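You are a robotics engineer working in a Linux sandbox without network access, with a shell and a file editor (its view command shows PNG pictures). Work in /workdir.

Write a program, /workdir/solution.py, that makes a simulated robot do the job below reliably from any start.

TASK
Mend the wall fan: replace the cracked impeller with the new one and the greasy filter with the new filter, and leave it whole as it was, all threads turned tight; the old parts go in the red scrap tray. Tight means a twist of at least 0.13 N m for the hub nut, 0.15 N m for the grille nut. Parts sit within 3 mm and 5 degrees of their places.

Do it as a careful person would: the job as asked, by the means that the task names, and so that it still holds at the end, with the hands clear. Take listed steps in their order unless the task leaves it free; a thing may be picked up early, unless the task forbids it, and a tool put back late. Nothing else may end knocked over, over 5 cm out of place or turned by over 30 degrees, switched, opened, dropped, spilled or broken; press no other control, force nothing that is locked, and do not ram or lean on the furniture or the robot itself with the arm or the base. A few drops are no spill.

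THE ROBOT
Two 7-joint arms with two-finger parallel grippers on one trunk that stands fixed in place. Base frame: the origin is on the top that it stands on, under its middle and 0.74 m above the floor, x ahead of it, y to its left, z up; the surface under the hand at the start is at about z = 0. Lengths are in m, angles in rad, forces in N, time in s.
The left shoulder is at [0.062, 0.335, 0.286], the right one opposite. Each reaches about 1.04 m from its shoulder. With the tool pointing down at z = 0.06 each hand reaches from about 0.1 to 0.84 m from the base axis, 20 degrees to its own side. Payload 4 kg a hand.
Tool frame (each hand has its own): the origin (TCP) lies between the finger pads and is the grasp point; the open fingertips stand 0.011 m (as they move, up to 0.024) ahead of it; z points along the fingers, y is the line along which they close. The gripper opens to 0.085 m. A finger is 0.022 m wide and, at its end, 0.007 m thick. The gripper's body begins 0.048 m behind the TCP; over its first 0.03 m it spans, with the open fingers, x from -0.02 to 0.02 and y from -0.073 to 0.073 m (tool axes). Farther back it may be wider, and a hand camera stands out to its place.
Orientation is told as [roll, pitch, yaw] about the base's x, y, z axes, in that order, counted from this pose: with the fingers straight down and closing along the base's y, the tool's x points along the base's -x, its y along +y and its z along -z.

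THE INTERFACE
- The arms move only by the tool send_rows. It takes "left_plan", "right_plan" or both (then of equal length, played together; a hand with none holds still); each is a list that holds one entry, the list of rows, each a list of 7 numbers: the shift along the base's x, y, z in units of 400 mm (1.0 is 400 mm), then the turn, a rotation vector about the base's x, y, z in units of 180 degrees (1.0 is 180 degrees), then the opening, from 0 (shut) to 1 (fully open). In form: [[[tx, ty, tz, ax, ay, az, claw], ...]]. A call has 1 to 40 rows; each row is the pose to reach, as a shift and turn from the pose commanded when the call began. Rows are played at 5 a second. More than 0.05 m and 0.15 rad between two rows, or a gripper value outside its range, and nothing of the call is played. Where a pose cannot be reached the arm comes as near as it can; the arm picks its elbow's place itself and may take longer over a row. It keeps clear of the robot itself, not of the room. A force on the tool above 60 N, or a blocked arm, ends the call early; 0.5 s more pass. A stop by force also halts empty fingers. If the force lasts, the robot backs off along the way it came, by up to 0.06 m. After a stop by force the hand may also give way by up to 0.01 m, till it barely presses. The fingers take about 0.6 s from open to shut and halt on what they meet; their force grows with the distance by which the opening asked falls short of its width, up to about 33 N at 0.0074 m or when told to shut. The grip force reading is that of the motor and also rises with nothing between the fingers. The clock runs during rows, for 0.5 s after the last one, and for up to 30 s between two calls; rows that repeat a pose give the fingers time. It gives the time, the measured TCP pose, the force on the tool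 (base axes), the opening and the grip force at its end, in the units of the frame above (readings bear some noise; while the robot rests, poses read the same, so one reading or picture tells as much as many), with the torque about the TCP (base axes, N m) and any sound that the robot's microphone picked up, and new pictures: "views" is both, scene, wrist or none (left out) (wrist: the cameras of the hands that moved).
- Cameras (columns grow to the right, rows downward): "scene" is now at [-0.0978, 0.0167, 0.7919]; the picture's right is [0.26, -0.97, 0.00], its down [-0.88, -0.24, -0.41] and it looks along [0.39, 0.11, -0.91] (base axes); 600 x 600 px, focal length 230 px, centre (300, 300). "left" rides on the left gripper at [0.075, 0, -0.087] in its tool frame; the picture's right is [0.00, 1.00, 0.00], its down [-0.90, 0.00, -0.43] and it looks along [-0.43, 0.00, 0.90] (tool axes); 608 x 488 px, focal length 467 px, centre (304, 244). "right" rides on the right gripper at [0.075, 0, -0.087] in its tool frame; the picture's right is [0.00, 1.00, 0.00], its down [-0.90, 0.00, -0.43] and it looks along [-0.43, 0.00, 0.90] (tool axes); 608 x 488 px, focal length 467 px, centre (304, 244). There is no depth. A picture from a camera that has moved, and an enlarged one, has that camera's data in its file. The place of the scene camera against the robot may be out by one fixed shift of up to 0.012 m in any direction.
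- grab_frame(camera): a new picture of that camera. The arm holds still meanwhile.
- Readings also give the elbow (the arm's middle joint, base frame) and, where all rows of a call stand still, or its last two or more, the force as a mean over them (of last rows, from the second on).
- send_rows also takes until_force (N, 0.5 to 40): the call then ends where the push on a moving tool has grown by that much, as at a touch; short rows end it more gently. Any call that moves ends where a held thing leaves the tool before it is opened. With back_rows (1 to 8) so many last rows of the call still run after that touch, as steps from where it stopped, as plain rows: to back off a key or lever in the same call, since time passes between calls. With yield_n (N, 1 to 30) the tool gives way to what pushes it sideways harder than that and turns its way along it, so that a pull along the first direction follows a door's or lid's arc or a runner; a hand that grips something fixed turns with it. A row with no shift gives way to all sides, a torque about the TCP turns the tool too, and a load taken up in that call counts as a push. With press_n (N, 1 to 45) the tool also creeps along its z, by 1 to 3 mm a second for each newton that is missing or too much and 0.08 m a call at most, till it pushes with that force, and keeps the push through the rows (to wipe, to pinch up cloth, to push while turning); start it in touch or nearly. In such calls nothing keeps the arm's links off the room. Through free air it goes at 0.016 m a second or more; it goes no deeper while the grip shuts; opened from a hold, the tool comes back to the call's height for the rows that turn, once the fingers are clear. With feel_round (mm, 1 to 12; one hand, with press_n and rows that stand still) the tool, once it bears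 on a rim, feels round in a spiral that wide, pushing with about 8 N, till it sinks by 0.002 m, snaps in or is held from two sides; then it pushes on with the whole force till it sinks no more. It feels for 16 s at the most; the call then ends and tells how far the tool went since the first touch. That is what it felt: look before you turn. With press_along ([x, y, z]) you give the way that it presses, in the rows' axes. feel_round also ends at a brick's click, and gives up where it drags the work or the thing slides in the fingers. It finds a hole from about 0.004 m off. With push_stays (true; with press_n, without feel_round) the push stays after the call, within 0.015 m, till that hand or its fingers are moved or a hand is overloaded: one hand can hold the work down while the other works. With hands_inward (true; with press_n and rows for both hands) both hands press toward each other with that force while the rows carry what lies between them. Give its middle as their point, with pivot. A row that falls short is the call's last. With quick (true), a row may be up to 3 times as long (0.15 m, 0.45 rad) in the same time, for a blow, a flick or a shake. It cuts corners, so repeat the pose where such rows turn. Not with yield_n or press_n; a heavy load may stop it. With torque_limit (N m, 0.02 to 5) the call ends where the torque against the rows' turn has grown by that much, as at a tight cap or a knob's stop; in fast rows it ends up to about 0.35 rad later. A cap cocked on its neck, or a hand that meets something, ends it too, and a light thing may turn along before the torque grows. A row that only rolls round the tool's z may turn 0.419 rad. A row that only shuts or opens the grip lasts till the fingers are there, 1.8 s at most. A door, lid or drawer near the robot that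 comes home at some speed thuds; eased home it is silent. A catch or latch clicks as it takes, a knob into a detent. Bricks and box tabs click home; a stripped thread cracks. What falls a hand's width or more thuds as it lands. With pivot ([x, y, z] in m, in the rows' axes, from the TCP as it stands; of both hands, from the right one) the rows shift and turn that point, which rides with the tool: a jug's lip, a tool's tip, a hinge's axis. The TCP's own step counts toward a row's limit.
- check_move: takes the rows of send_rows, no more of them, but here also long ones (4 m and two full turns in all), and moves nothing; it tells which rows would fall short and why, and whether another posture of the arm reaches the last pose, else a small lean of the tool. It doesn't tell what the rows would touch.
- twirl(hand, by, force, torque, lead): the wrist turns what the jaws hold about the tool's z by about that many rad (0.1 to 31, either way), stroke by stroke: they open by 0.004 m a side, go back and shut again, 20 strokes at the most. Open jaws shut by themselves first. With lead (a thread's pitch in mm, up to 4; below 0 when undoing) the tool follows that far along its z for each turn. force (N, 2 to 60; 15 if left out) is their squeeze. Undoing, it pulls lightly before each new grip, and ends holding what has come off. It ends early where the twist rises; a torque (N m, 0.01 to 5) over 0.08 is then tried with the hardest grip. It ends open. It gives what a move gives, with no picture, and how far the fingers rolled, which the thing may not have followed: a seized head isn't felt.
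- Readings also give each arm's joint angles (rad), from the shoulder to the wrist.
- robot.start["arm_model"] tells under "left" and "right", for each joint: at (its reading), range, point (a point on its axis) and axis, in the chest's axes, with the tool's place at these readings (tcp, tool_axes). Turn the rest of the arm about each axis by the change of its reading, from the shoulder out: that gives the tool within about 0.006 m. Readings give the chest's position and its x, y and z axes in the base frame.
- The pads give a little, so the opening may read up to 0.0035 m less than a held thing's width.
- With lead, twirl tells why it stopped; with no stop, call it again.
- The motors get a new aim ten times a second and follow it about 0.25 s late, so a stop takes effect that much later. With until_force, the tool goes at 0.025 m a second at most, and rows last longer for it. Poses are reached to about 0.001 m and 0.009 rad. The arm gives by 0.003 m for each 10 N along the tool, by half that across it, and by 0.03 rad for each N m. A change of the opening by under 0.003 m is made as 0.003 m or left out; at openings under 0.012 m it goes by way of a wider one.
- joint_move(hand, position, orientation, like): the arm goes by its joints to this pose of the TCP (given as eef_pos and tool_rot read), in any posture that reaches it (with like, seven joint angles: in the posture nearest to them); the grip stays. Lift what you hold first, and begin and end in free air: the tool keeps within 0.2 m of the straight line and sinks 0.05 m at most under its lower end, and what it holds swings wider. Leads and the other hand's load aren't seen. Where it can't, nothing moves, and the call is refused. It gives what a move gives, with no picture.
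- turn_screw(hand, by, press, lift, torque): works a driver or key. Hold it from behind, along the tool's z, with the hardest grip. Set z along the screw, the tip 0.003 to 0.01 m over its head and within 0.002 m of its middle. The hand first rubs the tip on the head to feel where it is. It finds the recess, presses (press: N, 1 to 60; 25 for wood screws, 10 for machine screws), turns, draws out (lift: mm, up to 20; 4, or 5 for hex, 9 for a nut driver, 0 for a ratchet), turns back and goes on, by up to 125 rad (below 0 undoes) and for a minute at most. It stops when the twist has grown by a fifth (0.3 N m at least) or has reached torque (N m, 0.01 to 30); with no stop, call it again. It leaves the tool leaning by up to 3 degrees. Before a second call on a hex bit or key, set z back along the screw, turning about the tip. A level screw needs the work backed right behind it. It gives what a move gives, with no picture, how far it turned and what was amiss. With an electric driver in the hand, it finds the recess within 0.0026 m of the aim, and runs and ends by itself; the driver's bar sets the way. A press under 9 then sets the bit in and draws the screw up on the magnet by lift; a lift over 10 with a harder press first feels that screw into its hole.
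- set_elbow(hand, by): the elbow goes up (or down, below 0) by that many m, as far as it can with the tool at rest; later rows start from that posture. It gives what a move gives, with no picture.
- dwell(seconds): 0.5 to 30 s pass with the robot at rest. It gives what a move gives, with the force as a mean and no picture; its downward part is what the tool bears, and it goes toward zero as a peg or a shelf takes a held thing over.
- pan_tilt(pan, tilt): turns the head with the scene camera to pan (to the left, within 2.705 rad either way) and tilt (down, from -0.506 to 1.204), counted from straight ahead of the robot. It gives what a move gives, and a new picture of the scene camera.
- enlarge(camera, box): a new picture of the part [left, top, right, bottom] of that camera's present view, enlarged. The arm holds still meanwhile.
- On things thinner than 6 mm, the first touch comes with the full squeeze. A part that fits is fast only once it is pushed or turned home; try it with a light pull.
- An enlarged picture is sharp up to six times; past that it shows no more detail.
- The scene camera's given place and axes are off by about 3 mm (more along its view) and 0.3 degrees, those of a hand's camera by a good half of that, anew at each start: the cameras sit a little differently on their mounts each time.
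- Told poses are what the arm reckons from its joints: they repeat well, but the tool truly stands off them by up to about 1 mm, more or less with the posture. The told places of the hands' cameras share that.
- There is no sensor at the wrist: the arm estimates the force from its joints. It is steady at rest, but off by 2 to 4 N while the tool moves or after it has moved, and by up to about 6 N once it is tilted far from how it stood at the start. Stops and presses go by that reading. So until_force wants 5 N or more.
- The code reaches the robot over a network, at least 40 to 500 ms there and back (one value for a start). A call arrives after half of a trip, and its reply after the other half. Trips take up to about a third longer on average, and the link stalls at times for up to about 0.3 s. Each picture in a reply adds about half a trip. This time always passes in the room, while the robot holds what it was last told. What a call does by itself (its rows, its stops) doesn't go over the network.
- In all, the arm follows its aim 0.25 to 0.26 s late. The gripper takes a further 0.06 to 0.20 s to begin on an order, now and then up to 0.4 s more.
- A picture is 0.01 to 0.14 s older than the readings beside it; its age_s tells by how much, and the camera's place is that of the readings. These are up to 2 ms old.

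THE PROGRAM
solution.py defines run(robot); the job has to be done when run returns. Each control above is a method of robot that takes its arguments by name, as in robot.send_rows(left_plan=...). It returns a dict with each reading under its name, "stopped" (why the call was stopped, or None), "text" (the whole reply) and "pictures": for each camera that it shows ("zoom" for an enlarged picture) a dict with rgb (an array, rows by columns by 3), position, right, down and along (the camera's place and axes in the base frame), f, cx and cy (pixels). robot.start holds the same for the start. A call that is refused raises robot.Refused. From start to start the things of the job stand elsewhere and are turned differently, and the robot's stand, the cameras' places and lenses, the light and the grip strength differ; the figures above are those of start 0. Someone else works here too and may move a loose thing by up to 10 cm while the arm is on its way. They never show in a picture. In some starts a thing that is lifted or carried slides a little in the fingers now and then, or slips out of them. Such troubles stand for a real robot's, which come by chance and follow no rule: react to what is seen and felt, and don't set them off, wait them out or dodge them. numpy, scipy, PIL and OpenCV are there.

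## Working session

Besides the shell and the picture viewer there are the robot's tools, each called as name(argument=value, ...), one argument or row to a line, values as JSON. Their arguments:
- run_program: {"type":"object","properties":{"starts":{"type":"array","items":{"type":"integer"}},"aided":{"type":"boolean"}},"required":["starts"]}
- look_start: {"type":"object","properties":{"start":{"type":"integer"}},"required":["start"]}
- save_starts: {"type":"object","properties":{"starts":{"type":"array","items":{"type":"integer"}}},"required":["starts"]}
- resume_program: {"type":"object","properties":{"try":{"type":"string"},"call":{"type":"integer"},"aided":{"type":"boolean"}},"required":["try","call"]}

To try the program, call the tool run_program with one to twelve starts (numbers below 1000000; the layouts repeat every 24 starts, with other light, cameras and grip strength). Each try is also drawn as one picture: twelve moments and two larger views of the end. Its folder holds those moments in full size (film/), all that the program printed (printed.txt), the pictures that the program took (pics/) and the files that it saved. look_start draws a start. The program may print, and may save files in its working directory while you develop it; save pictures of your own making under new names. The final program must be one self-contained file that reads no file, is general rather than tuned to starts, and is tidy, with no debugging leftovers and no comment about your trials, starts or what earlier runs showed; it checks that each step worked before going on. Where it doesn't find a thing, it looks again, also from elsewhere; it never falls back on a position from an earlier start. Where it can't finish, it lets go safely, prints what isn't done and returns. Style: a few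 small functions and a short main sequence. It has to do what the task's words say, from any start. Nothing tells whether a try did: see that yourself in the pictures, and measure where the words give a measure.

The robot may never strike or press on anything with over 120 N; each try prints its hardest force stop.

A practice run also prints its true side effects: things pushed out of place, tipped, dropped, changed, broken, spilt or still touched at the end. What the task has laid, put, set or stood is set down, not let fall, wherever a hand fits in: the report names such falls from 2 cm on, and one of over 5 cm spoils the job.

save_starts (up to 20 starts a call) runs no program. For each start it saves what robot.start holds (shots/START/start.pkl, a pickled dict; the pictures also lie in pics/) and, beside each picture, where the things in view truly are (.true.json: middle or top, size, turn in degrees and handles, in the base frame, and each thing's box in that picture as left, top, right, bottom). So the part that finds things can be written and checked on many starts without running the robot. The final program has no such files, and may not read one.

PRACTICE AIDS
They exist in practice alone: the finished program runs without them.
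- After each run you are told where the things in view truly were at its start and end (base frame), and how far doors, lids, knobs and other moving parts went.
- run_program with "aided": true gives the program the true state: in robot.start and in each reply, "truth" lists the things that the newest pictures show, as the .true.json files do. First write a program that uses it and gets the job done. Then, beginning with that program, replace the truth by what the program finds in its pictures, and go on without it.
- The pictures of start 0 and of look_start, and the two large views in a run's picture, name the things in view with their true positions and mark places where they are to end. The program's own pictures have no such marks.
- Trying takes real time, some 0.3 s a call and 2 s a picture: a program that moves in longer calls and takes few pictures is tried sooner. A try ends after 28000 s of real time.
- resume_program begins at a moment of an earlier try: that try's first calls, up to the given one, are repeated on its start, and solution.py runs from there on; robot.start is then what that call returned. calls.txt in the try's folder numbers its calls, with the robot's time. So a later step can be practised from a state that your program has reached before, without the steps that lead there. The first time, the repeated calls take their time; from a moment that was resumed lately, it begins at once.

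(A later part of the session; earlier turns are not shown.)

```bash
cd /workdir && cat src/d_arm.py src/e_bench.py
```

```text
# ---------------------------------------------------------------- the arms

TCP, WRIST = [(0, 0, 0.02)], [(0, 0, 0.3295)]   # over the pinch
UPPER_ARM = 1.34                                # in lengths of the forearm
FOLDED, STRETCHED = 0.253, 0.725                # limits for the distance from shoulder to wrist
TURN_LOW, TURN_HIGH = -5.4, -0.9                # how far the hand's yaw, counted from the arm's heading, goes with ease


def mirrored(rows):
    return np.array([(sx * x, sy * y, z) for x, y, z in rows for sx in (-1, 1) for sy in (-1, 1)])


def hand_shape(opening):
    """Own points on the outside of a hand: fingers, body and camera."""
    y = opening / 2
    gripper = [(.011, y + .008, -.0045), (.015, y + .02, .026), (.02, .073, .068), (.02, .035, .068),
               (.04, .04, .11), (.05, .05, .2), (.05, .05, .36)]
    return np.vstack([mirrored(gripper), mirrored([(.022, .025, .085)]) - (0.08, 0, 0)])


def finger_shapes(opening):
    """Sets of own points whose hulls cover the fingers as the hand's camera sees them."""
    y = opening / 2
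    pad = [(x, y + dy, z) for x in (-.013, .013) for dy in (-.002, .010) for z in (-.006, .045)]
    link = [(x, dy, z) for x in (-.017, .017) for dy, z in ((y + .004, .018), (y + .02, .022), (y - .002, .06), (.075, .055), (.075, .07))]
    return [np.array(shape) * (1, side, 1) for shape in (pad, link) for side in (-1, 1)]


class Arm:
    def __init__(self, robot, side):
        self.robot, self.side = robot, side
        self.shoulder = np.array(robot.start['arm_model'][side]['point'][1]) + robot.start['chest position']
        self.read(robot.start)
        self.opening = self.width

    def read(self, reply):
        roll, pitch, yaw = reply[self.side + '_tool_rot']
        pose = np.r_[reply[self.side + '_eef_pos'], yaw, pitch, roll]
        pose[:3] = placed(np.negative(TCP), pose)[0]
        self.joints = reply[self.side + '_joint angles']
        about = self.heading(pose) - PI + self.joints[6] * (1 if self.side == 'right' else -1)
        pose[3] = about + wrap(yaw - about)
        self.pose, self.width, self.elbow = pose, reply[self.side + '_width'], np.array(reply[self.side + '_elbow'])
        return reply['stopped']

    def heading(self, pose):
        return np.arctan2(pose[..., 1] - self.shoulder[1], pose[..., 0] - self.shoulder[0])

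    def polar(self, pose):
        """A hand's pose as [radius, heading, z, yaw from the heading, pitch, roll] about the shoulder."""
        return np.r_[apart(pose, self.shoulder), self.heading(pose), pose[2], pose[3] - self.heading(pose), pose[4:]]

    def cartesian(self, polar):
        pose = np.array(polar, float)
        pose[..., 3] += pose[..., 1]
        pose[..., :2] = self.shoulder[:2] + turned(pose[..., :2] * (1, 0), pose[..., 1])
        return pose

    def wrist(self, poses):
        """The wrist's place from the shoulder at each of these poses."""
        return placed(WRIST, poses)[..., 0, :] - self.shoulder

    def reaches(self, poses):
        span = np.linalg.norm(self.wrist(poses), axis=-1)
        off_body = apart(placed([(0, 0, 0.1), (-0.08, 0, 0.085)], poses), self.shoulder) > (0.14, 0.1)
        off_pole = (poses[..., 1] > 0.03) | (self.heading(poses) > -1.8)
        return (span > FOLDED - 1e-6) & (span < STRETCHED) & off_body.all(-1) & off_pole

    def play(self, poses, openings=None, **stops):
        """Go through these poses; tell whether one of the stops asked for ended the move."""
        openings = np.broadcast_to(self.opening if openings is None else openings, len(poses))
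        for k in range(0, len(poses), 40):
            rows = [[*(placed(TCP, pose) - placed(TCP, self.pose))[0] / 0.4,
                     *(attitude(pose) * attitude(self.pose).inv()).as_rotvec() / PI, min(opening / 0.085, 1)]
                    for pose, opening in zip(poses[k:k + 40], openings[k:k + 40])]
            stopped = self.read(self.robot.send_rows(**{self.side + '_plan': [np.array(rows).tolist()]}, **stops))
            self.opening, last = openings[k:k + 40][-1], poses[k:k + 40][-1]
            if self.opening == 0 and (self.width < 0.006 or 'left the tool' in str(stopped)):
                raise Trouble('there is nothing between the fingers')
            if stopped and not stops:
                raise Trouble(stopped)
            if stopped:
                return True
            if np.linalg.norm(self.pose[:3] - last[:3]) > 0.012 or abs(wrap(self.pose[3:] - last[3:])).max() > 0.1:
                raise Trouble('the arm fell short of a pose')
        return False

    def follow(self, corners, step=0.04, opening=None, **stops):
        """Go along straight lines through these poses, by no more than `step` a row."""
        corners = np.vstack([self.pose, corners])
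        moves = np.diff(corners, axis=0)
        rows = np.maximum(np.linalg.norm(moves[:, :3], axis=1) / step, np.linalg.norm(moves[:, 3:], axis=1) / 0.13)
        rows = np.r_[0, np.cumsum(rows + 1e-6)]
        at = np.linspace(0, rows[-1], int(np.ceil(rows[-1])) + 1)[1:]
        return self.play(np.array([np.interp(at, rows, column) for column in corners.T]).T, opening, **stops)

    def straighten(self):
        """Bring the elbow back into the arm's upright plane, from which it strays as the hand turns or swings.

        The steps are so small that the hand hardly leaves its place.
        """
        pose, joints = self.pose, np.array(self.joints)
        if abs(joints[2]) < 0.35:
            return
        (x, y, z), bend = self.wrist(pose), joints[3]
        heading, tilt = np.arctan2(y, x), np.arctan2(np.hypot(x, y), z) - np.arctan2(np.sin(bend), UPPER_ARM + np.cos(bend))
        upright = np.array([-heading, tilt, 0, bend, 0, PI - tilt - bend, heading - PI - pose[3]])
        with suppress(self.robot.Refused):
            for like in np.linspace(joints, upright, int(abs(joints[2]) * np.sqrt(2 + 14 * abs(joints[1]))) + 2)[1:]:
                self.read(self.robot.joint_move(hand=self.side, position=placed(TCP, pose)[0].tolist(),
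                                                orientation=wrap(pose[:2:-1]).tolist(), like=like.tolist()))

    def grip(self, opening):
        self.play([self.pose], opening)

    def lower(self, goal, beyond=0.0):
        """Go straight down to the goal and so far beyond it, until something is met; give the height over the goal."""
        self.follow([goal + UP * (self.pose[2] - goal[2])])
        heights = np.arange(self.pose[2] - goal[2], 0.008 if beyond else 0, -0.005)[1:]
        heights = np.r_[heights, np.arange(min(0.008, self.pose[2] - goal[2]), -beyond, -0.002) if beyond else [], -beyond]
        self.play([goal + UP * height for height in heights], until_force=7)
        return self.pose[2] - goal[2]

    def twirl(self, **how):
        """Turn what is between the fingers; give why it ended, and how far the fingers rolled."""
        reply = self.robot.twirl(hand=self.side, **how)
        stopped = self.read(reply) or ''
        self.opening = 0.0 if 'still held' in stopped else self.width
        return stopped, abs(reply['fingers rolled'])

    def raise_high(self):
        """Lift the hand over everything, keeping the arm in the upright plane in which it stands."""
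        heading, start = self.heading(self.pose), self.pose
        corners = []
        for radius, z, tip in ((min(apart(start, self.shoulder), 0.5), 0.42, 0), (0.46, 0.6, 0.5), (0.5, 0.78, 1.15)):
            angles = (Rotation.from_rotvec([*turned([0, -tip], heading), 0]) * attitude(start)).as_euler('ZYX')
            corners.append(np.r_[self.cartesian([radius, heading, z, 0, 0, 0])[:3], start[3] + wrap(angles[0] - start[3]), angles[1:]])
        self.follow(corners)


# ---------------------------------------------------------------- what is where

FLAT = np.array([0.01, 0.01, 0.001, 0.1, 0, 0])         # play in the pose of a thing that lies level,
LOOSE = np.array([0.01, 0.01, 0.004, 0.1, 0.05, 0.05])  # of one that may not,
ASLANT = np.array([0.02, 0.02, 0.02, 0.1, 0.25, 0.25])  # and of one that has fallen
GOOD, FAIR = 0.7, 0.45  # share of an outline that must agree with a picture: to find a thing, and where it is expected


class Bench:
    """The robot, and what it knows of the table and the things on it."""

    def __init__(self, robot):
        self.robot, self.arm, self.other_arm = robot, Arm(robot, 'left'), Arm(robot, 'right')
        self.fan = Thing('fan', (0.085, 0.085), 0, 0.115, CLOSED_FAN, PI, 0.105, 0.018)
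        self.grille = Thing('grille', (0.085, 0.085), 0, 0.036, grille_outline(0.02), PI, 0.026, 0.018, (0, 0.079), fitted=True)
        self.nuts, self.hub_nut = [make_grille_nut(-STUDS), make_grille_nut(STUDS)], make_hub_nut()
        self.old_filter = make_filter('greasy filter', -BLUE, True)
        self.new_filter = make_filter('new filter', 0.4 * LIGHT, False)
        self.old_impeller = make_impeller('cracked impeller', OLIVE, True)
        self.new_impeller = make_impeller('new impeller', BLUE, False)
        self.tray = Thing('scrap tray', (0.14, 0.08), 0, 0.025, edges(box(0.14, 0.08), 0.5 * RED, 0.025, 0.012))
        self.leaflet = make_leaflet()
        self.things = [self.fan, self.grille, *self.nuts, self.hub_nut, self.old_filter, self.new_filter,
                       self.old_impeller, self.new_impeller, self.tray, self.leaflet]
        self.fixtures = [Thing('arm', (0, 0), 0.055, 9, pose=level(arm.shoulder)) for arm in (self.arm, self.other_arm)]
        self.fixtures += [Thing('pole', (0.11, 0), 0.036, 9, pose=level((-0.085, 0))),
                          Thing('foot of the pole', (0, 0), 0.053, 0.1, pose=level((0, 0)))]
        self.table = self.bare = self.home = self.held = self.hold = None
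        self.mount, self.troubled = np.zeros(6), False

    def seat_of(self, part):
        return level(self.fan.pose[:2] + turned([part.seat[0], 0], self.fan.pose[3]), part.seat[1], self.fan.pose[3])

    def set_pose(self, thing, pose):
        thing.pose = pose
        if thing is self.fan:
            for part in self.things:
                if part.fitted:
                    part.pose = self.seat_of(part)

    def set_fitted(self, part, fitted):
        part.fitted = fitted
        self.fan.outline, self.fan.period = (CLOSED_FAN, PI) if self.grille.fitted else (OPEN_FAN, PI / 2)

    def in_hand(self):
        """Where the held part is now."""
        return carried(self.hold[0], self.hold[1], self.arm.pose)

    def obstacles(self, *skip):
        return [thing for thing in self.things + self.fixtures
                if thing.pose is not None and not thing.fitted and thing is not self.held and thing not in skip]

    def support(self, pose):
        """What lies under a part at this pose, other than the table."""
        return [thing for thing in (self.fan, self.tray) if thing.pose is not None and thing.holds(pose)]

    def relief(self, points):
        """How high the fan stands under these points: its studs, handle, grille, rim, ledge, blades and hub."""
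        x, y = np.moveaxis(abs(self.fan.own(points)), -1, 0)
        square, radius, closed = np.maximum(x, y), np.hypot(x, y), self.grille.fitted
        zones = [square > 0.086, np.hypot(x - STUDS, y) < 0.006, closed & (x < 0.028) & (y < 0.011), closed,
                 square > 0.063, radius > 0.055, radius > 0.021]
        return np.select(zones, [0, 0.109, 0.115, 0.099, 0.079, 0.072, 0.038], 0.052)

    def rise_needed(self, poses, points, margin, *skip):
        """How far each pose must rise for the points that ride with it to clear all things by the margin."""
        points = placed(points, poses)
        top = np.max([thing.top_at(points, margin) for thing in self.obstacles(*skip)], axis=0)
        return (top + margin - points[..., 2]).max(-1)

    def look(self):
        """A view from the working hand, without its fingers."""
        view = View(self.robot.grab_frame(camera=self.arm.side)['pictures'][self.arm.side], self.mount)
        for shape in finger_shapes(self.arm.width):
            view.hide(placed(shape, self.arm.pose))
        return view

    def overview(self, picture):
        """A view from the head, without the robot itself."""
        view, cube = View(picture), mirrored([(1, 1, -1), (1, 1, 1)])
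        for arm in (self.arm, self.other_arm):
            view.hide(np.vstack([arm.shoulder * (1, 1, 0.15) + 0.042 * cube, arm.shoulder + 0.05 * cube]))
            view.hide(np.vstack([arm.shoulder + 0.045 * cube, arm.elbow + 0.045 * cube]))
        return view

    def could_lie(self, thing, pose):
        """Whether there is something to bear the thing at this pose, and no other thing is there."""
        if thing is self.fan and thing.pose is not None and apart(pose, thing.pose) < 0.03:
            return True
        if thing.pitch and any(nut is not thing and nut.fitted and np.linalg.norm(nut.pose[:3] - pose[:3]) < 0.03 for nut in self.nuts):
            return False
        if thing.pitch and (pose[2] > 0.03 or self.fan.holds(pose)):
            under = self.relief(placed(0.5 * thing.footprint(), pose))
            return ((abs(under - pose[2]) < 0.013) & (under > 0.05)).any()
        if pose[2] > 0.012:
            points = placed(thing.footprint(), pose)
            return any(other.distance(points).min() < 0.01 and pose[2] - 0.03 < other.pose[2] + other.height < 0.15
                       for other in self.obstacles(thing, *self.nuts, self.hub_nut))
        core, on_table = placed(0.75 * thing.footprint(), pose), self.table is None or self.table.holds(pose)
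        others = [other for other in self.obstacles(thing, self.tray) if not (other.seat and thing is self.tray)]
        return on_table and all(other.distance(core).min() > 0 for other in others)

    def best_fit(self, view, thing, near, radius, play=FLAT + UP * 0.002, slack=0.003):
        """The thing's likeliest pose within the radius of that one, and the share of its outline that agrees."""
        guesses = [pose for pose in search(view, thing.outline, near, radius, thing.period) if self.could_lie(thing, pose)]
        fits = [fit(view, thing.outline, pose, play * (1, 1, 1, *[thing.period > 0] * 3), thing.height / 25 + slack)
                for pose in guesses[:12 if radius > 0.3 else 4 if radius > 0.03 else 1]]
        pose, share = max(fits, key=lambda one: one[1], default=(None, 0))
        expected = pose is not None and thing.pose is not None and np.linalg.norm(pose[:3] - thing.pose[:3]) < 0.01
        return (pose, share) if share > (FAIR if expected else GOOD) else (None, 0)

    def spot(self, view, thing, near, radius, play=FLAT):
        return self.best_fit(view, thing, near, radius, play)[0]

    def whereabouts(self, thing, near, radius):
        """Poses about which to search for a loose thing, each with a radius: on the table and on the fan."""
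        tries = [(level(near, 0.004 * (self.tray in self.support(near) and thing is not self.tray), near[3]), radius)]
        if thing.seat and self.fan.pose is not None and apart(self.fan.pose, near) < radius + 0.1:
            tops = (0.099,) if self.grille.fitted else (0.099, 0.079, 0.052, thing.seat[1])
            tries += [(level(self.fan.pose, z, near[3]), 0.085) for z in tops]
        return tries

    def see(self, view, thing, near, radius):
        """Note where the thing lies if this view shows it."""
        if thing.fitted:
            self.see(view, self.fan, level(near, 0, self.fan.pose[3]), radius + abs(thing.seat[0]))
            poses = [self.spot(view, thing, thing.pose, 0.006)]
        elif self.troubled and thing.seat:
            poses = [self.spot_fallen(view, thing, near, radius)]
        else:
            poses = (self.best_fit(view, thing, *where)[0] for where in self.whereabouts(thing, near, radius))
        pose = next((pose for pose in poses if pose is not None), None)
        if pose is not None:
            self.set_pose(thing, pose)
        return pose is not None

    def spot_fallen(self, view, part, near, radius):
        """The pose of a part that may have fallen: on other things, aslant or, if it is a nut, over."""
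        tries, was, found = [(0, *where) for where in self.whereabouts(part, near, radius)], part.lie, []
        if part.lies:
            tries += [(lie, level(near, z, near[3]), radius) for lie, z in product(range(3), (0.002, 0.02))]
        else:
            tries += [(0, level(near, z, near[3]), radius, ASLANT, 0.008) for z in np.arange(0.01, 0.12, 0.02)]
        for lie, *how in tries:
            part.set_lie(lie)
            pose, share = self.best_fit(view, part, *how)
            if pose is not None:
                found.append((share * len(part.outline) ** 0.5 * (0.95 if pose[4:].any() else 1), pose, lie))
        _, pose, lie = max(found, key=lambda one: one[0], default=(0, None, 1))
        if pose is None and part.lies:
            pose = self.spot_patch(view, part)      # its true lie is told once it is on the table
        part.set_lie(was if pose is None else lie)
        return pose

    def spot_patch(self, view, nut):
        """The pose of a patch of the nut's colour and size among the fan's slats or blades, or None."""
        grid = placed(np.dstack([*np.mgrid[-85:86, -85:86], np.zeros((171, 171))]) / 1000, self.fan.pose)
        free = np.all([other.distance(grid) > 0.01 for other in (*self.nuts, self.hub_nut) if other.fitted and other.name == nut.name], axis=0)
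        found = []
        for z in (0.099,) if self.grille.fitted else (0.035, 0.052, 0.075):
            colours, clear = view.sample(view.project(grid + (0, 0, z + 0.009)))
            patch = ndimage.binary_erosion(ndimage.binary_fill_holes(clear & free & nut.tone(colours)), iterations=6)
            fill = ndimage.gaussian_filter(1.0 * patch, 6) * (abs(self.relief(grid) - z) < 0.006)
            found.append((fill.max(), level(grid.reshape(-1, 3)[fill.argmax()], z, self.fan.pose[3])))
        fill, pose = max(found, key=lambda one: one[0])
        if pose[2] < 0.05:      # in the duct the fingers must shut along the wall, and keep off it
            yaw = np.arctan2(*(pose - self.fan.pose)[1::-1])
            pose = level(self.fan.pose[:2] + turned([min(apart(pose, self.fan.pose), 0.04), 0], yaw), pose[2], yaw)
        return pose if fill > 0.2 else None

    def note_table(self, view):
        """Find the table's edges and its bare wood. Beyond the edges ahead of the robot there may be a wall."""
        things = [thing for thing in self.things if thing.pose is not None and not thing.fitted]
        self.table = find_table(view, np.vstack([placed(thing.footprint(margin=-0.015), thing.pose)[:, :2] for thing in things]))
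        for k in range(4):
            yaw = self.table.pose[3] + k * PI / 2
            if np.cos(yaw) > 0.3:
                middle = self.table.pose[:2] + turned([self.table.half[k % 2] + 1, 0], yaw)
                self.fixtures.append(Thing('wall', (1, 3), 0, 9, pose=level(middle, 0, yaw)))
        red, green, blue = np.moveaxis(cv2.GaussianBlur(view.image, (0, 0), 1.5), -1, 0)
        tone = np.dstack([(green - blue) / np.maximum(red - blue, 0.01), red - blue]).astype(np.float32)
        pixels = view.project(placed(self.table.footprint(margin=-0.1), self.table.pose)).astype(np.float32)
        hue, depth = np.median(cv2.remap(tone, pixels[None], None, cv2.INTER_NEAREST)[0], axis=0)
        view.clear[:] = (abs(tone[..., 0] - hue) < 0.13) & (tone[..., 1] > 0.35 * depth)
        for thing in things:
            view.hide(thing.hull(thing.pose, 0.02), False)
        self.bare = view

    def shift_overview(self, shift):
        """Correct what only the head has seen by what its camera's place is out."""
        walls = [fixture for fixture in self.fixtures if fixture.name == 'wall']
        for thing in (self.leaflet, self.tray, self.new_filter, self.new_impeller, self.table, *walls):
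            if thing.pose is not None:
                thing.pose = thing.pose + shift
        self.bare.eye = self.bare.eye + shift[:3]

    def room_at(self, part, poses):
        """How far the part would be from other things at each pose; below 0 where the table has no bare place for it."""
        points = placed(part.footprint(), poses)
        room = np.min([thing.distance(points).min(-1) for thing in self.obstacles(part)], axis=0)
        bare = self.bare.sample(self.bare.project(points * (1, 1, 0)))[1] | ~self.table.holds(points, 0.03)
        return np.where(bare.all(-1), room, -1)
```

```bash
cd /workdir && cat src/f_plan.py src/g_handle.py
```

```text
# ---------------------------------------------------------------- planning

LEANS = [0] + [sign * lean for lean in np.arange(0.08, 0.6, 0.08) for sign in (-1, 1)]
BULGES = [(out, 0) for out in (0, -.05, .05, -.1, .1, -.17, .17, -.25, .25, -.4)] + [(0, .3), (0, -.3), (0, .6), (-.1, .5)]
PACES = [(0, 1), (0, 0.3), (0.35, 0.65), (0.7, 1)]   # the part of a way on which the hand turns
CRAMPED = [(0.006, 2), (0.015, 0.4), (0.03, 0.4)]    # what it costs to come closer to a thing than these margins
TIPPING = np.linspace(1.05, 1.05 - PI / 2, 7)        # the leans of a hand that gives a nut a quarter turn
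HOVER = 0.09


def table_grid(bench, step, yaws):
    """Level poses all over that part of the table which the arm reaches well."""
    xy = bench.arm.shoulder[:2] + step * (np.indices((int(1.4 / step),) * 2).reshape(2, -1).T - int(0.7 / step))
    xy = xy[bench.table.holds(xy, 0.085) & (abs(apart(xy, bench.arm.shoulder) - 0.465) < 0.205) & (xy[:, 0] > 0.08)]
    return np.vstack([np.c_[xy, np.tile([0, yaw, 0, 0], (len(xy), 1))] for yaw in yaws])


def free_spots(bench, part, near, suits=lambda pose: True):
    """Places to set a part down, the best first: close to `near`, with room round them, away from the table's edge."""
    poses = table_grid(bench, 0.02, [0] if part.radius else bench.table.pose[3] + np.arange(0, 2 * PI, PI / 6 if part.pitch else PI / 2))
    room = bench.room_at(part, poses)
    elbow_room = np.min([thing.distance(poses) for thing in bench.obstacles(part) if thing.height > 0.09], axis=0)
    cost = apart(poses, near) + 3 * np.maximum(0.06 - room, 0) + 3 * np.maximum(0.13 - elbow_room, 0)
    cost += 2 * np.maximum(apart(poses, bench.arm.shoulder) - 0.58, 0) + 0.15 * ~bench.table.holds(poses, 0.12)
    if part.pitch and bench.grille.fitted:
        cost += sum(apart(poses, spot) < 0.17 for spot in free_spots(bench, bench.grille, near)[:1])
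    return list(islice(filter(suits, poses[room > 0.02][np.argsort(cost[room > 0.02])]), 200))


def work_places(bench):
    """Poses for the fan at which the hand can turn all the way round on each of its threads, the nearest first."""
    fan, circle = bench.fan, np.vstack([placed(hand_shape(0.04), YAW * yaw) for yaw in np.arange(8) * PI / 4])
    poses = np.vstack([fan.pose * (1, 1, 0, 1, 0, 0), table_grid(bench, 0.015, fan.pose[3] + np.arange(-6, 7) * PI / 12)])
    sites = placed([(0, 0, 0.058), (-STUDS, 0, 0.105), (STUDS, 0, 0.105)], poses)
    fine = (apart(sites, bench.arm.shoulder) > (0.26, 0.245, 0.245)).all(1) & (apart(sites, np.zeros(2)) > 0.19).all(1)
    poses, sites = poses[fine], sites[fine]
    room, shift = bench.room_at(fan, poses), apart(poses, fan.pose) + 0.05 * abs(poses[:, 3] - fan.pose[3])
    for k in np.argsort(shift + 2 * np.maximum(0.035 - room, 0) * (shift > 0)):
        hands = np.c_[sites[k], np.zeros((3, 3))]
        if (room[k] > 0.015 or shift[k] == 0) and (bench.rise_needed(hands, circle, 0.015, fan) < 0).all():
            yield poses[k]


def hand_for(bench, part, pose, lean, across):
    """The best hand pose that holds the part at this pose, and its cost. `across` is the hand's yaw on a handle."""
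    arm, heading = bench.arm, bench.arm.heading(pose)
    turns = np.linspace(TURN_LOW, TURN_HIGH, 15) if part.radius else np.array([(pose[3] + across - heading) % (2 * PI) - 2 * PI])
    hands = np.array([[*pose[:2], pose[2] + part.pinch_at(lean), heading + turn, lean, 0] for turn in turns])
    if part.pitch:      # a nut is taken with the edge of the pads, away from what the hand leans away from
        hands[:, :2] += turned([0.005 * np.sign(lean) + 0.004 * lean, 0], hands[:, 3])
    if pose[4:].any():
        hands = np.array([carried(hand, levelled(pose), pose) for hand in hands])
    shape, skip = hand_shape(part.width + 0.02), (part, *bench.support(pose))
    fine = (turns > TURN_LOW - 0.55) & (turns < TURN_HIGH + 0.55) & arm.reaches(hands) & arm.reaches(hands + UP * HOVER)
    fine &= bench.rise_needed(hands, shape, 0.003, *skip) < 0
    if part.pitch and bench.fan in skip:
        points = placed(np.vstack([hand_shape(part.width + gap) for gap in (0.013, -0.016)]), hands)
        rise = np.maximum(bench.relief(points) + 0.001 - points[..., 2], 0).max(1)
        hands, fine = hands + np.outer(rise, UP), fine & (rise < 0.007)
    cost = 0.1 * abs(turns + PI) + 0.1 * abs(turns - arm.polar(arm.pose)[3]) + 3 * abs(lean) + np.where(fine, 0, np.inf)
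    cost += abs(turns - np.clip(turns, TURN_LOW, TURN_HIGH))
    cost += sum(extra * (bench.rise_needed(hands, shape, margin, *skip) > 0) for margin, extra in CRAMPED)
    return hands[cost.argmin()], cost.min()


def best_target(bench, part, targets, lean, across):
    """Of the targets, in their order of merit, the one that suits this grip best: its cost, itself and the hand's pose."""
    best = np.inf, None, None
    for k, target in enumerate(targets):
        if 0.01 * k < best[0]:
            hand, cost = hand_for(bench, part, target, lean, across)
            best = min(best, (cost + 0.01 * k, target, hand), key=lambda one: one[0])
    return best


def plan_grip(bench, part, targets, leans=LEANS):
    """A hand pose in which to take the part so that it can be set down level at one of the targets, or None.

    A part may be taken askew where it can turn as the fingers shut.
    """
    skews = [0] if part.radius or bench.support(part.pose) and not part.pitch else [0, -0.25, 0.25, -0.5, 0.5]
    grips, plans = [], []
    for lean, across, skew in product(leans, [0] if part.radius else np.arange(0, 2 * PI, PI / 2 if part.pitch else PI), skews):
        hand, cost = hand_for(bench, part, part.pose, lean, across + skew)
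        grips.append((cost + 4 * abs(skew), hand, lean, across))
    for cost, hand, lean, across in sorted(grips, key=lambda grip: grip[0]):
        if cost < min([total for total, _ in plans], default=np.inf):
            plans.append((cost + best_target(bench, part, targets, lean, across)[0], hand))
    total, hand = min(plans, key=lambda plan: plan[0], default=(np.inf, None))
    return hand if total < np.inf else None


def tipping(nut, hand):
    """The poses of a hand that gives a nut on the table a quarter turn."""
    return np.array([[*hand[:2], nut.pinch_at(lean), hand[3], lean, 0] for lean in TIPPING])


def plan_tip(bench, nut, pose):
    """The hand pose from which to tip a fallen nut at this pose, or None. It leans across the arm, clear of the elbow."""
    arm, heading = bench.arm, bench.arm.heading(pose)
    for turn in (-1.7, -4.6, -2.3, -4.0) if nut.radius else [(pose[3] - heading) % (2 * PI) - 2 * PI]:
        hands = tipping(nut, level(pose, 0, heading + turn))
        if 0.7 < abs(turn + PI) < 2.2 and pose[2] < 0.008 and arm.reaches(np.vstack([hands, hands + UP * HOVER])).all():
            if (bench.rise_needed(hands, hand_shape(0.05), 0.015, nut) < 0).all():
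                return hands[0]
    return None


def route(bench, goal, points):
    """A way to a hand pose, round the shoulder, as short and as low as the things on the table allow."""
    arm, share = bench.arm, np.linspace(0, 1, 61)
    start, end = arm.polar(arm.pose), arm.polar(goal)
    swell = np.minimum(1, max(4, 3 * abs(end[1] - start[1])) * np.minimum(share, 1 - share))
    for margin in (0.025, 0.012, 0.002):
        ways = []
        for bulge, pace in product(BULGES, PACES):
            way = start + (end - start) * share[:, None]
            way[:, :2] += np.outer(swell, bulge)
            way[:, 0] = np.maximum(way[:, 0], min(start[0], end[0], 0.185))
            way[:, 3] = np.interp(share, pace, (start[3], end[3]))
            way = arm.cartesian(way)
            way[:, 2] = np.minimum(start[2], end[2])
            wrist = arm.wrist(way)
            folded = np.sqrt(np.maximum(FOLDED ** 2 - (wrist[:, :2] ** 2).sum(1), 0)) - wrist[:, 2]
            z = way[:, 2] + np.max([bench.rise_needed(way, points, margin), folded, 0 * share], axis=0)
            z = np.where(apart(way[:, None], way[None]) < 0.03, z, 0).max(1)
            way[:, 2] = np.minimum(np.maximum.accumulate(z), np.maximum.accumulate(z[::-1])[::-1])
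            way[:, 2] = np.maximum(way[:, 2], np.interp(share, [0, 0.15, 0.85, 1], [start[2], 0, 0, end[2]]))
            if way[:, 2].max() < max(0.36, start[2] + 0.001) and arm.reaches(way[1:-1]).all():
                ways.append((np.linalg.norm(np.diff(way[:, :3], axis=0), axis=1).sum() + way[:, 2].max() + 0.01 * (pace != (0, 1)) + 0.3 * np.abs(bulge).sum(), way))
        if ways:
            return min(ways, key=lambda one: one[0])[1]
    raise Trouble('there is no clear way for the hand')


# ---------------------------------------------------------------- moving, looking and handling

def travel(bench, goal, opening=None):
    """Take the hand, and what it holds, to the goal or as low over it as is clear."""
    arm = bench.arm
    points = hand_shape(max(arm.width, opening or 0))
    if bench.held:
        load = placed(bench.held.footprint(), bench.in_hand())
        points = np.vstack([points, attitude(arm.pose).inv().apply(load - arm.pose[:3])])
    way = route(bench, goal, points)
    if way[0, 2] > arm.pose[2] + 0.004:
        arm.follow([arm.pose + UP * (way[0, 2] - arm.pose[2])], 0.03)
    swing, turn = np.ptp(arm.heading(way)), np.ptp(way[:, 3] - arm.heading(way))
    for leg in np.array_split(way[1:], 1 + int(max(swing / 1.1, turn / 2.2))):
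        arm.follow(leg, 0.03 if bench.held else 0.04, opening)
        arm.straighten()


def hover(bench, place, z, turn=-PI):
    """Bring the empty hand to where its camera looks down on a place."""
    arm = bench.arm
    polar = np.r_[np.clip(apart(place, arm.shoulder), 0.22, 0.6), arm.heading(place), z, turn, 0, 0]
    for _ in range(8):
        goal = arm.cartesian(polar)
        goal[:2] -= turned([0.02, 0], goal[3])
        if bench.rise_needed(goal, hand_shape(0.07), 0.025) < 0.33 - z:
            break
        polar[0] += 0.04 * np.sign(0.3 - polar[0])
    travel(bench, goal, 0.07)


def stand_aside(bench):
    """Swing the working arm out of the head's view."""
    goal = bench.arm.cartesian([0.33, 2.1, 0.33, -PI, 0, 0])
    if bench.table is None:
        bench.arm.follow([bench.arm.pose + UP * max(0.33 - bench.arm.pose[2], 0)])
    travel(bench, goal)


def lookouts(bench, near):
    """Ever wider views, each with the place and the radius to search: from here, from higher up, then from all over."""
    yield bench.look(), near, 0.12
    ring_round = [bench.arm.cartesian([radius, heading, 0, 0, 0, 0]) for radius in (0.3, 0.55) for heading in np.arange(-2.4, 1.7, 0.5)]
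    places = [place for place in sorted(ring_round, key=lambda place: apart(place, near)) if bench.table.holds(place)]
    for place, turn in [(near, -2.0), (near, -4.6)] + [(place, -PI) for place in places]:
        try:
            hover(bench, place, 0.26, turn)
        except Trouble:
            continue
        yield bench.look(), level(place, 0, near[3]), 0.25


def find(bench, thing):
    for view, near, radius in lookouts(bench, thing.pose):
        if bench.see(view, thing, near, radius):
            return
    raise Trouble(f'the {thing.name} is nowhere to be seen')


def approach(bench, part, plan):
    """Bring the open fingers round a part, following it if it is moved. `plan` gives the hand's pose on it."""
    arm = bench.arm
    for _ in range(6):
        above, opening = plan() + UP * HOVER, part.width + (0.013 if part.radius or part.pitch else 0.024)
        travel(bench, above, opening + 0.02)
        find(bench, part)
        hand = plan()
        if apart(hand, arm.pose) > 0.04 or abs(hand - arm.pose)[3:].max() > 0.35 or arm.pose[2] > above[2] + 0.1:
            continue
        arm.follow([hand + UP * (arm.pose[2] - hand[2])], opening=opening)
        if arm.lower(hand) < 0.003:
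            astray = part.lie and bench.fan.holds(part.pose)
            pose = part.pose if astray else bench.spot(bench.look(), part, part.pose, 0.005)
            if pose is not None and apart(pose, part.pose) < (0.0035 if bench.mount.any() else 0.006):
                bench.set_pose(part, pose)
                return
        arm.follow([arm.pose + UP * (above[2] - arm.pose[2])])
    raise Trouble(f'the fingers did not get round the {part.name}')


def take_hold(bench, part):
    """Shut the fingers on the part between them and note how it lies in them."""
    arm = bench.arm
    arm.grip(0)
    if abs(arm.width - part.width + 0.001) > 0.004 and not part.lie:
        raise Trouble(f'the fingers did not shut on the {part.name}')
    hand = carried(arm.pose, part.pose, levelled(part.pose))
    yaw = part.pose[3] + (wrap(hand[3] - part.pose[3], PI / 2) if part.period and not part.radius else 0)
    bench.held, bench.hold = part, (level(hand, hand[2] - part.pinch_at(hand[4]), yaw), hand)
    if part.seat:
        bench.set_fitted(part, False)
    measure_hold(bench, bench.look())


def measure_hold(bench, view):
    """See how the held part lies in the fingers."""
    part, guess = bench.held, bench.in_hand()
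    play = LOOSE * (1, 1, 1, *[part.period > 0] * 3)
    starts = [guess] + search(view, part.outline, guess, 0.012, part.period if part.radius else 0)[:1]
    pose, share = max((fit(view, part.outline, start, play) for start in starts), key=lambda one: one[1])
    if part.pitch and abs(pose[2] - guess[2]) < 0.0017:
        pose, share = fit(view, part.outline, pose + UP * (guess - pose), play * (1 - 0.9 * UP))
    if share > FAIR and not part.lie:
        bench.hold = pose, bench.arm.pose


def pick(bench, part, targets, leans=LEANS):
    """Take a part in such a way that it can go to one of the poses that `targets` gives."""
    def plan():
        hand = plan_grip(bench, part, targets(), leans)
        if hand is None:
            raise Trouble(f'there is no way to grip the {part.name}')
        return hand
    if plan_grip(bench, part, targets(), leans) is None:
        find(bench, part)
    approach(bench, part, plan)
    take_hold(bench, part)
    lift(bench)


def lift(bench):
    """Draw the held part straight up, clear of what it stood on or in."""
    foot = bench.in_hand()[2]
    clear = 0.135 if bench.held.seat and bench.fan.holds(bench.arm.pose) else foot + 0.012
    if bench.arm.follow([bench.arm.pose + UP * max(clear - foot, 0.012)], 0.005, until_force=20 if bench.held is bench.fan else 10):
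        raise Trouble(f'the {bench.held.name} is stuck')


def hand_at(bench, target, yaw=None):
    """The hand's pose when the held part stands at the target; with a round part the hand takes the yaw given."""
    now = bench.in_hand()
    target = level(target, target[2], target[3] if yaw is None else now[3] + yaw - bench.arm.pose[3])
    hand = carried(bench.arm.pose, now, target)
    hand[3] = bench.arm.heading(hand) + (hand[3] - bench.arm.heading(hand)) % (2 * PI) - 2 * PI
    return hand


def plan_place(bench, targets):
    """The target to which the held part can go as it is held, and the hand's yaw there if that is free."""
    part, lean = bench.held, hand_at(bench, bench.in_hand())[4]
    _, target, hand = best_target(bench, part, targets, lean, bench.arm.pose[3] - bench.in_hand()[3])
    if target is None:
        raise Trouble(f'there is no place for the {part.name}')
    return target, hand[3] if part.radius else None


def release(bench):
    """Let go of the held part where it stands, and draw the hand up."""
    arm, part = bench.arm, bench.held
    bench.set_pose(part, bench.in_hand() * (1, 1, 1, 1, 0, 0))
    bench.held = None
    arm.grip(arm.width + 0.014)
    arm.follow([arm.pose + UP * HOVER], 0.02)


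def set_down(bench, targets):
    """Stand the held part at one of these poses, and see where it has come to rest."""
    arm, part = bench.arm, bench.held
    target, yaw = plan_place(bench, targets)
    travel(bench, hand_at(bench, target, yaw) + UP * 0.015)
    measure_hold(bench, bench.look())
    if arm.lower(hand_at(bench, target, yaw), 0.008) > (0.013 if part.lie else 0.007):
        arm.follow([arm.pose + UP * 0.015])
        raise Trouble(f'something is in the way of the {part.name}')
    release(bench)
    find(bench, part)


def tip_over(bench, nut):
    """Give a fallen nut a quarter turn where it lies."""
    def plan():
        hand = plan_tip(bench, nut, nut.pose)
        if hand is None or not nut.lie:
            raise Trouble(f'the {nut.name} does not lie as it did')
        return hand
    arm = bench.arm
    approach(bench, nut, plan)
    take_hold(bench, nut)
    hands = tipping(nut, arm.pose)
    arm.follow(hands + UP * 0.015, 0.01)
    nut.set_lie(nut.lie - 1)
    bench.hold = level(hands[-1], 0, hands[-1, 3]), hands[-1]
    arm.lower(hands[-1], 0.003)
    release(bench)
    hover(bench, nut.pose, 0.11)
    find(bench, nut)


def set_upright(bench, nut):
    """If a nut has fallen over, tip it back, at a place where there is room for that."""
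    def spots():
        return free_spots(bench, nut, nut.pose, lambda spot: plan_tip(bench, nut, spot) is not None)
    for _ in range(6):
        if not nut.lie:
            return
        if plan_tip(bench, nut, nut.pose) is not None:
            tip_over(bench, nut)
        else:
            pick(bench, nut, spots)
            set_down(bench, spots())
    raise Trouble(f'the {nut.name} does not stand up')


def let_go(bench):
    """After a trouble: set down what the hand still holds, and bring the hand up."""
    arm, part = bench.arm, bench.held
    if part and arm.width > part.width / 2:
        try:
            lift(bench)
            return set_down(bench, free_spots(bench, part, arm.pose))
        except Trouble:
            if bench.held and arm.width > part.width / 2:
                arm.lower(arm.pose - UP * bench.in_hand()[2], 0.008)
                return release(bench)
    lost = bench.held
    if lost:
        bench.set_pose(lost, level(bench.in_hand(), 0, bench.in_hand()[3]))
        bench.held = None
    arm.grip(max(arm.opening, arm.width + 0.012))
    arm.follow([arm.pose + UP * max(0.17 - arm.pose[2], 0.02)])
    arm.straighten()
    if lost:
        hover(bench, lost.pose, 0.2, arm.polar(arm.pose)[3])
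        find(bench, lost)
```

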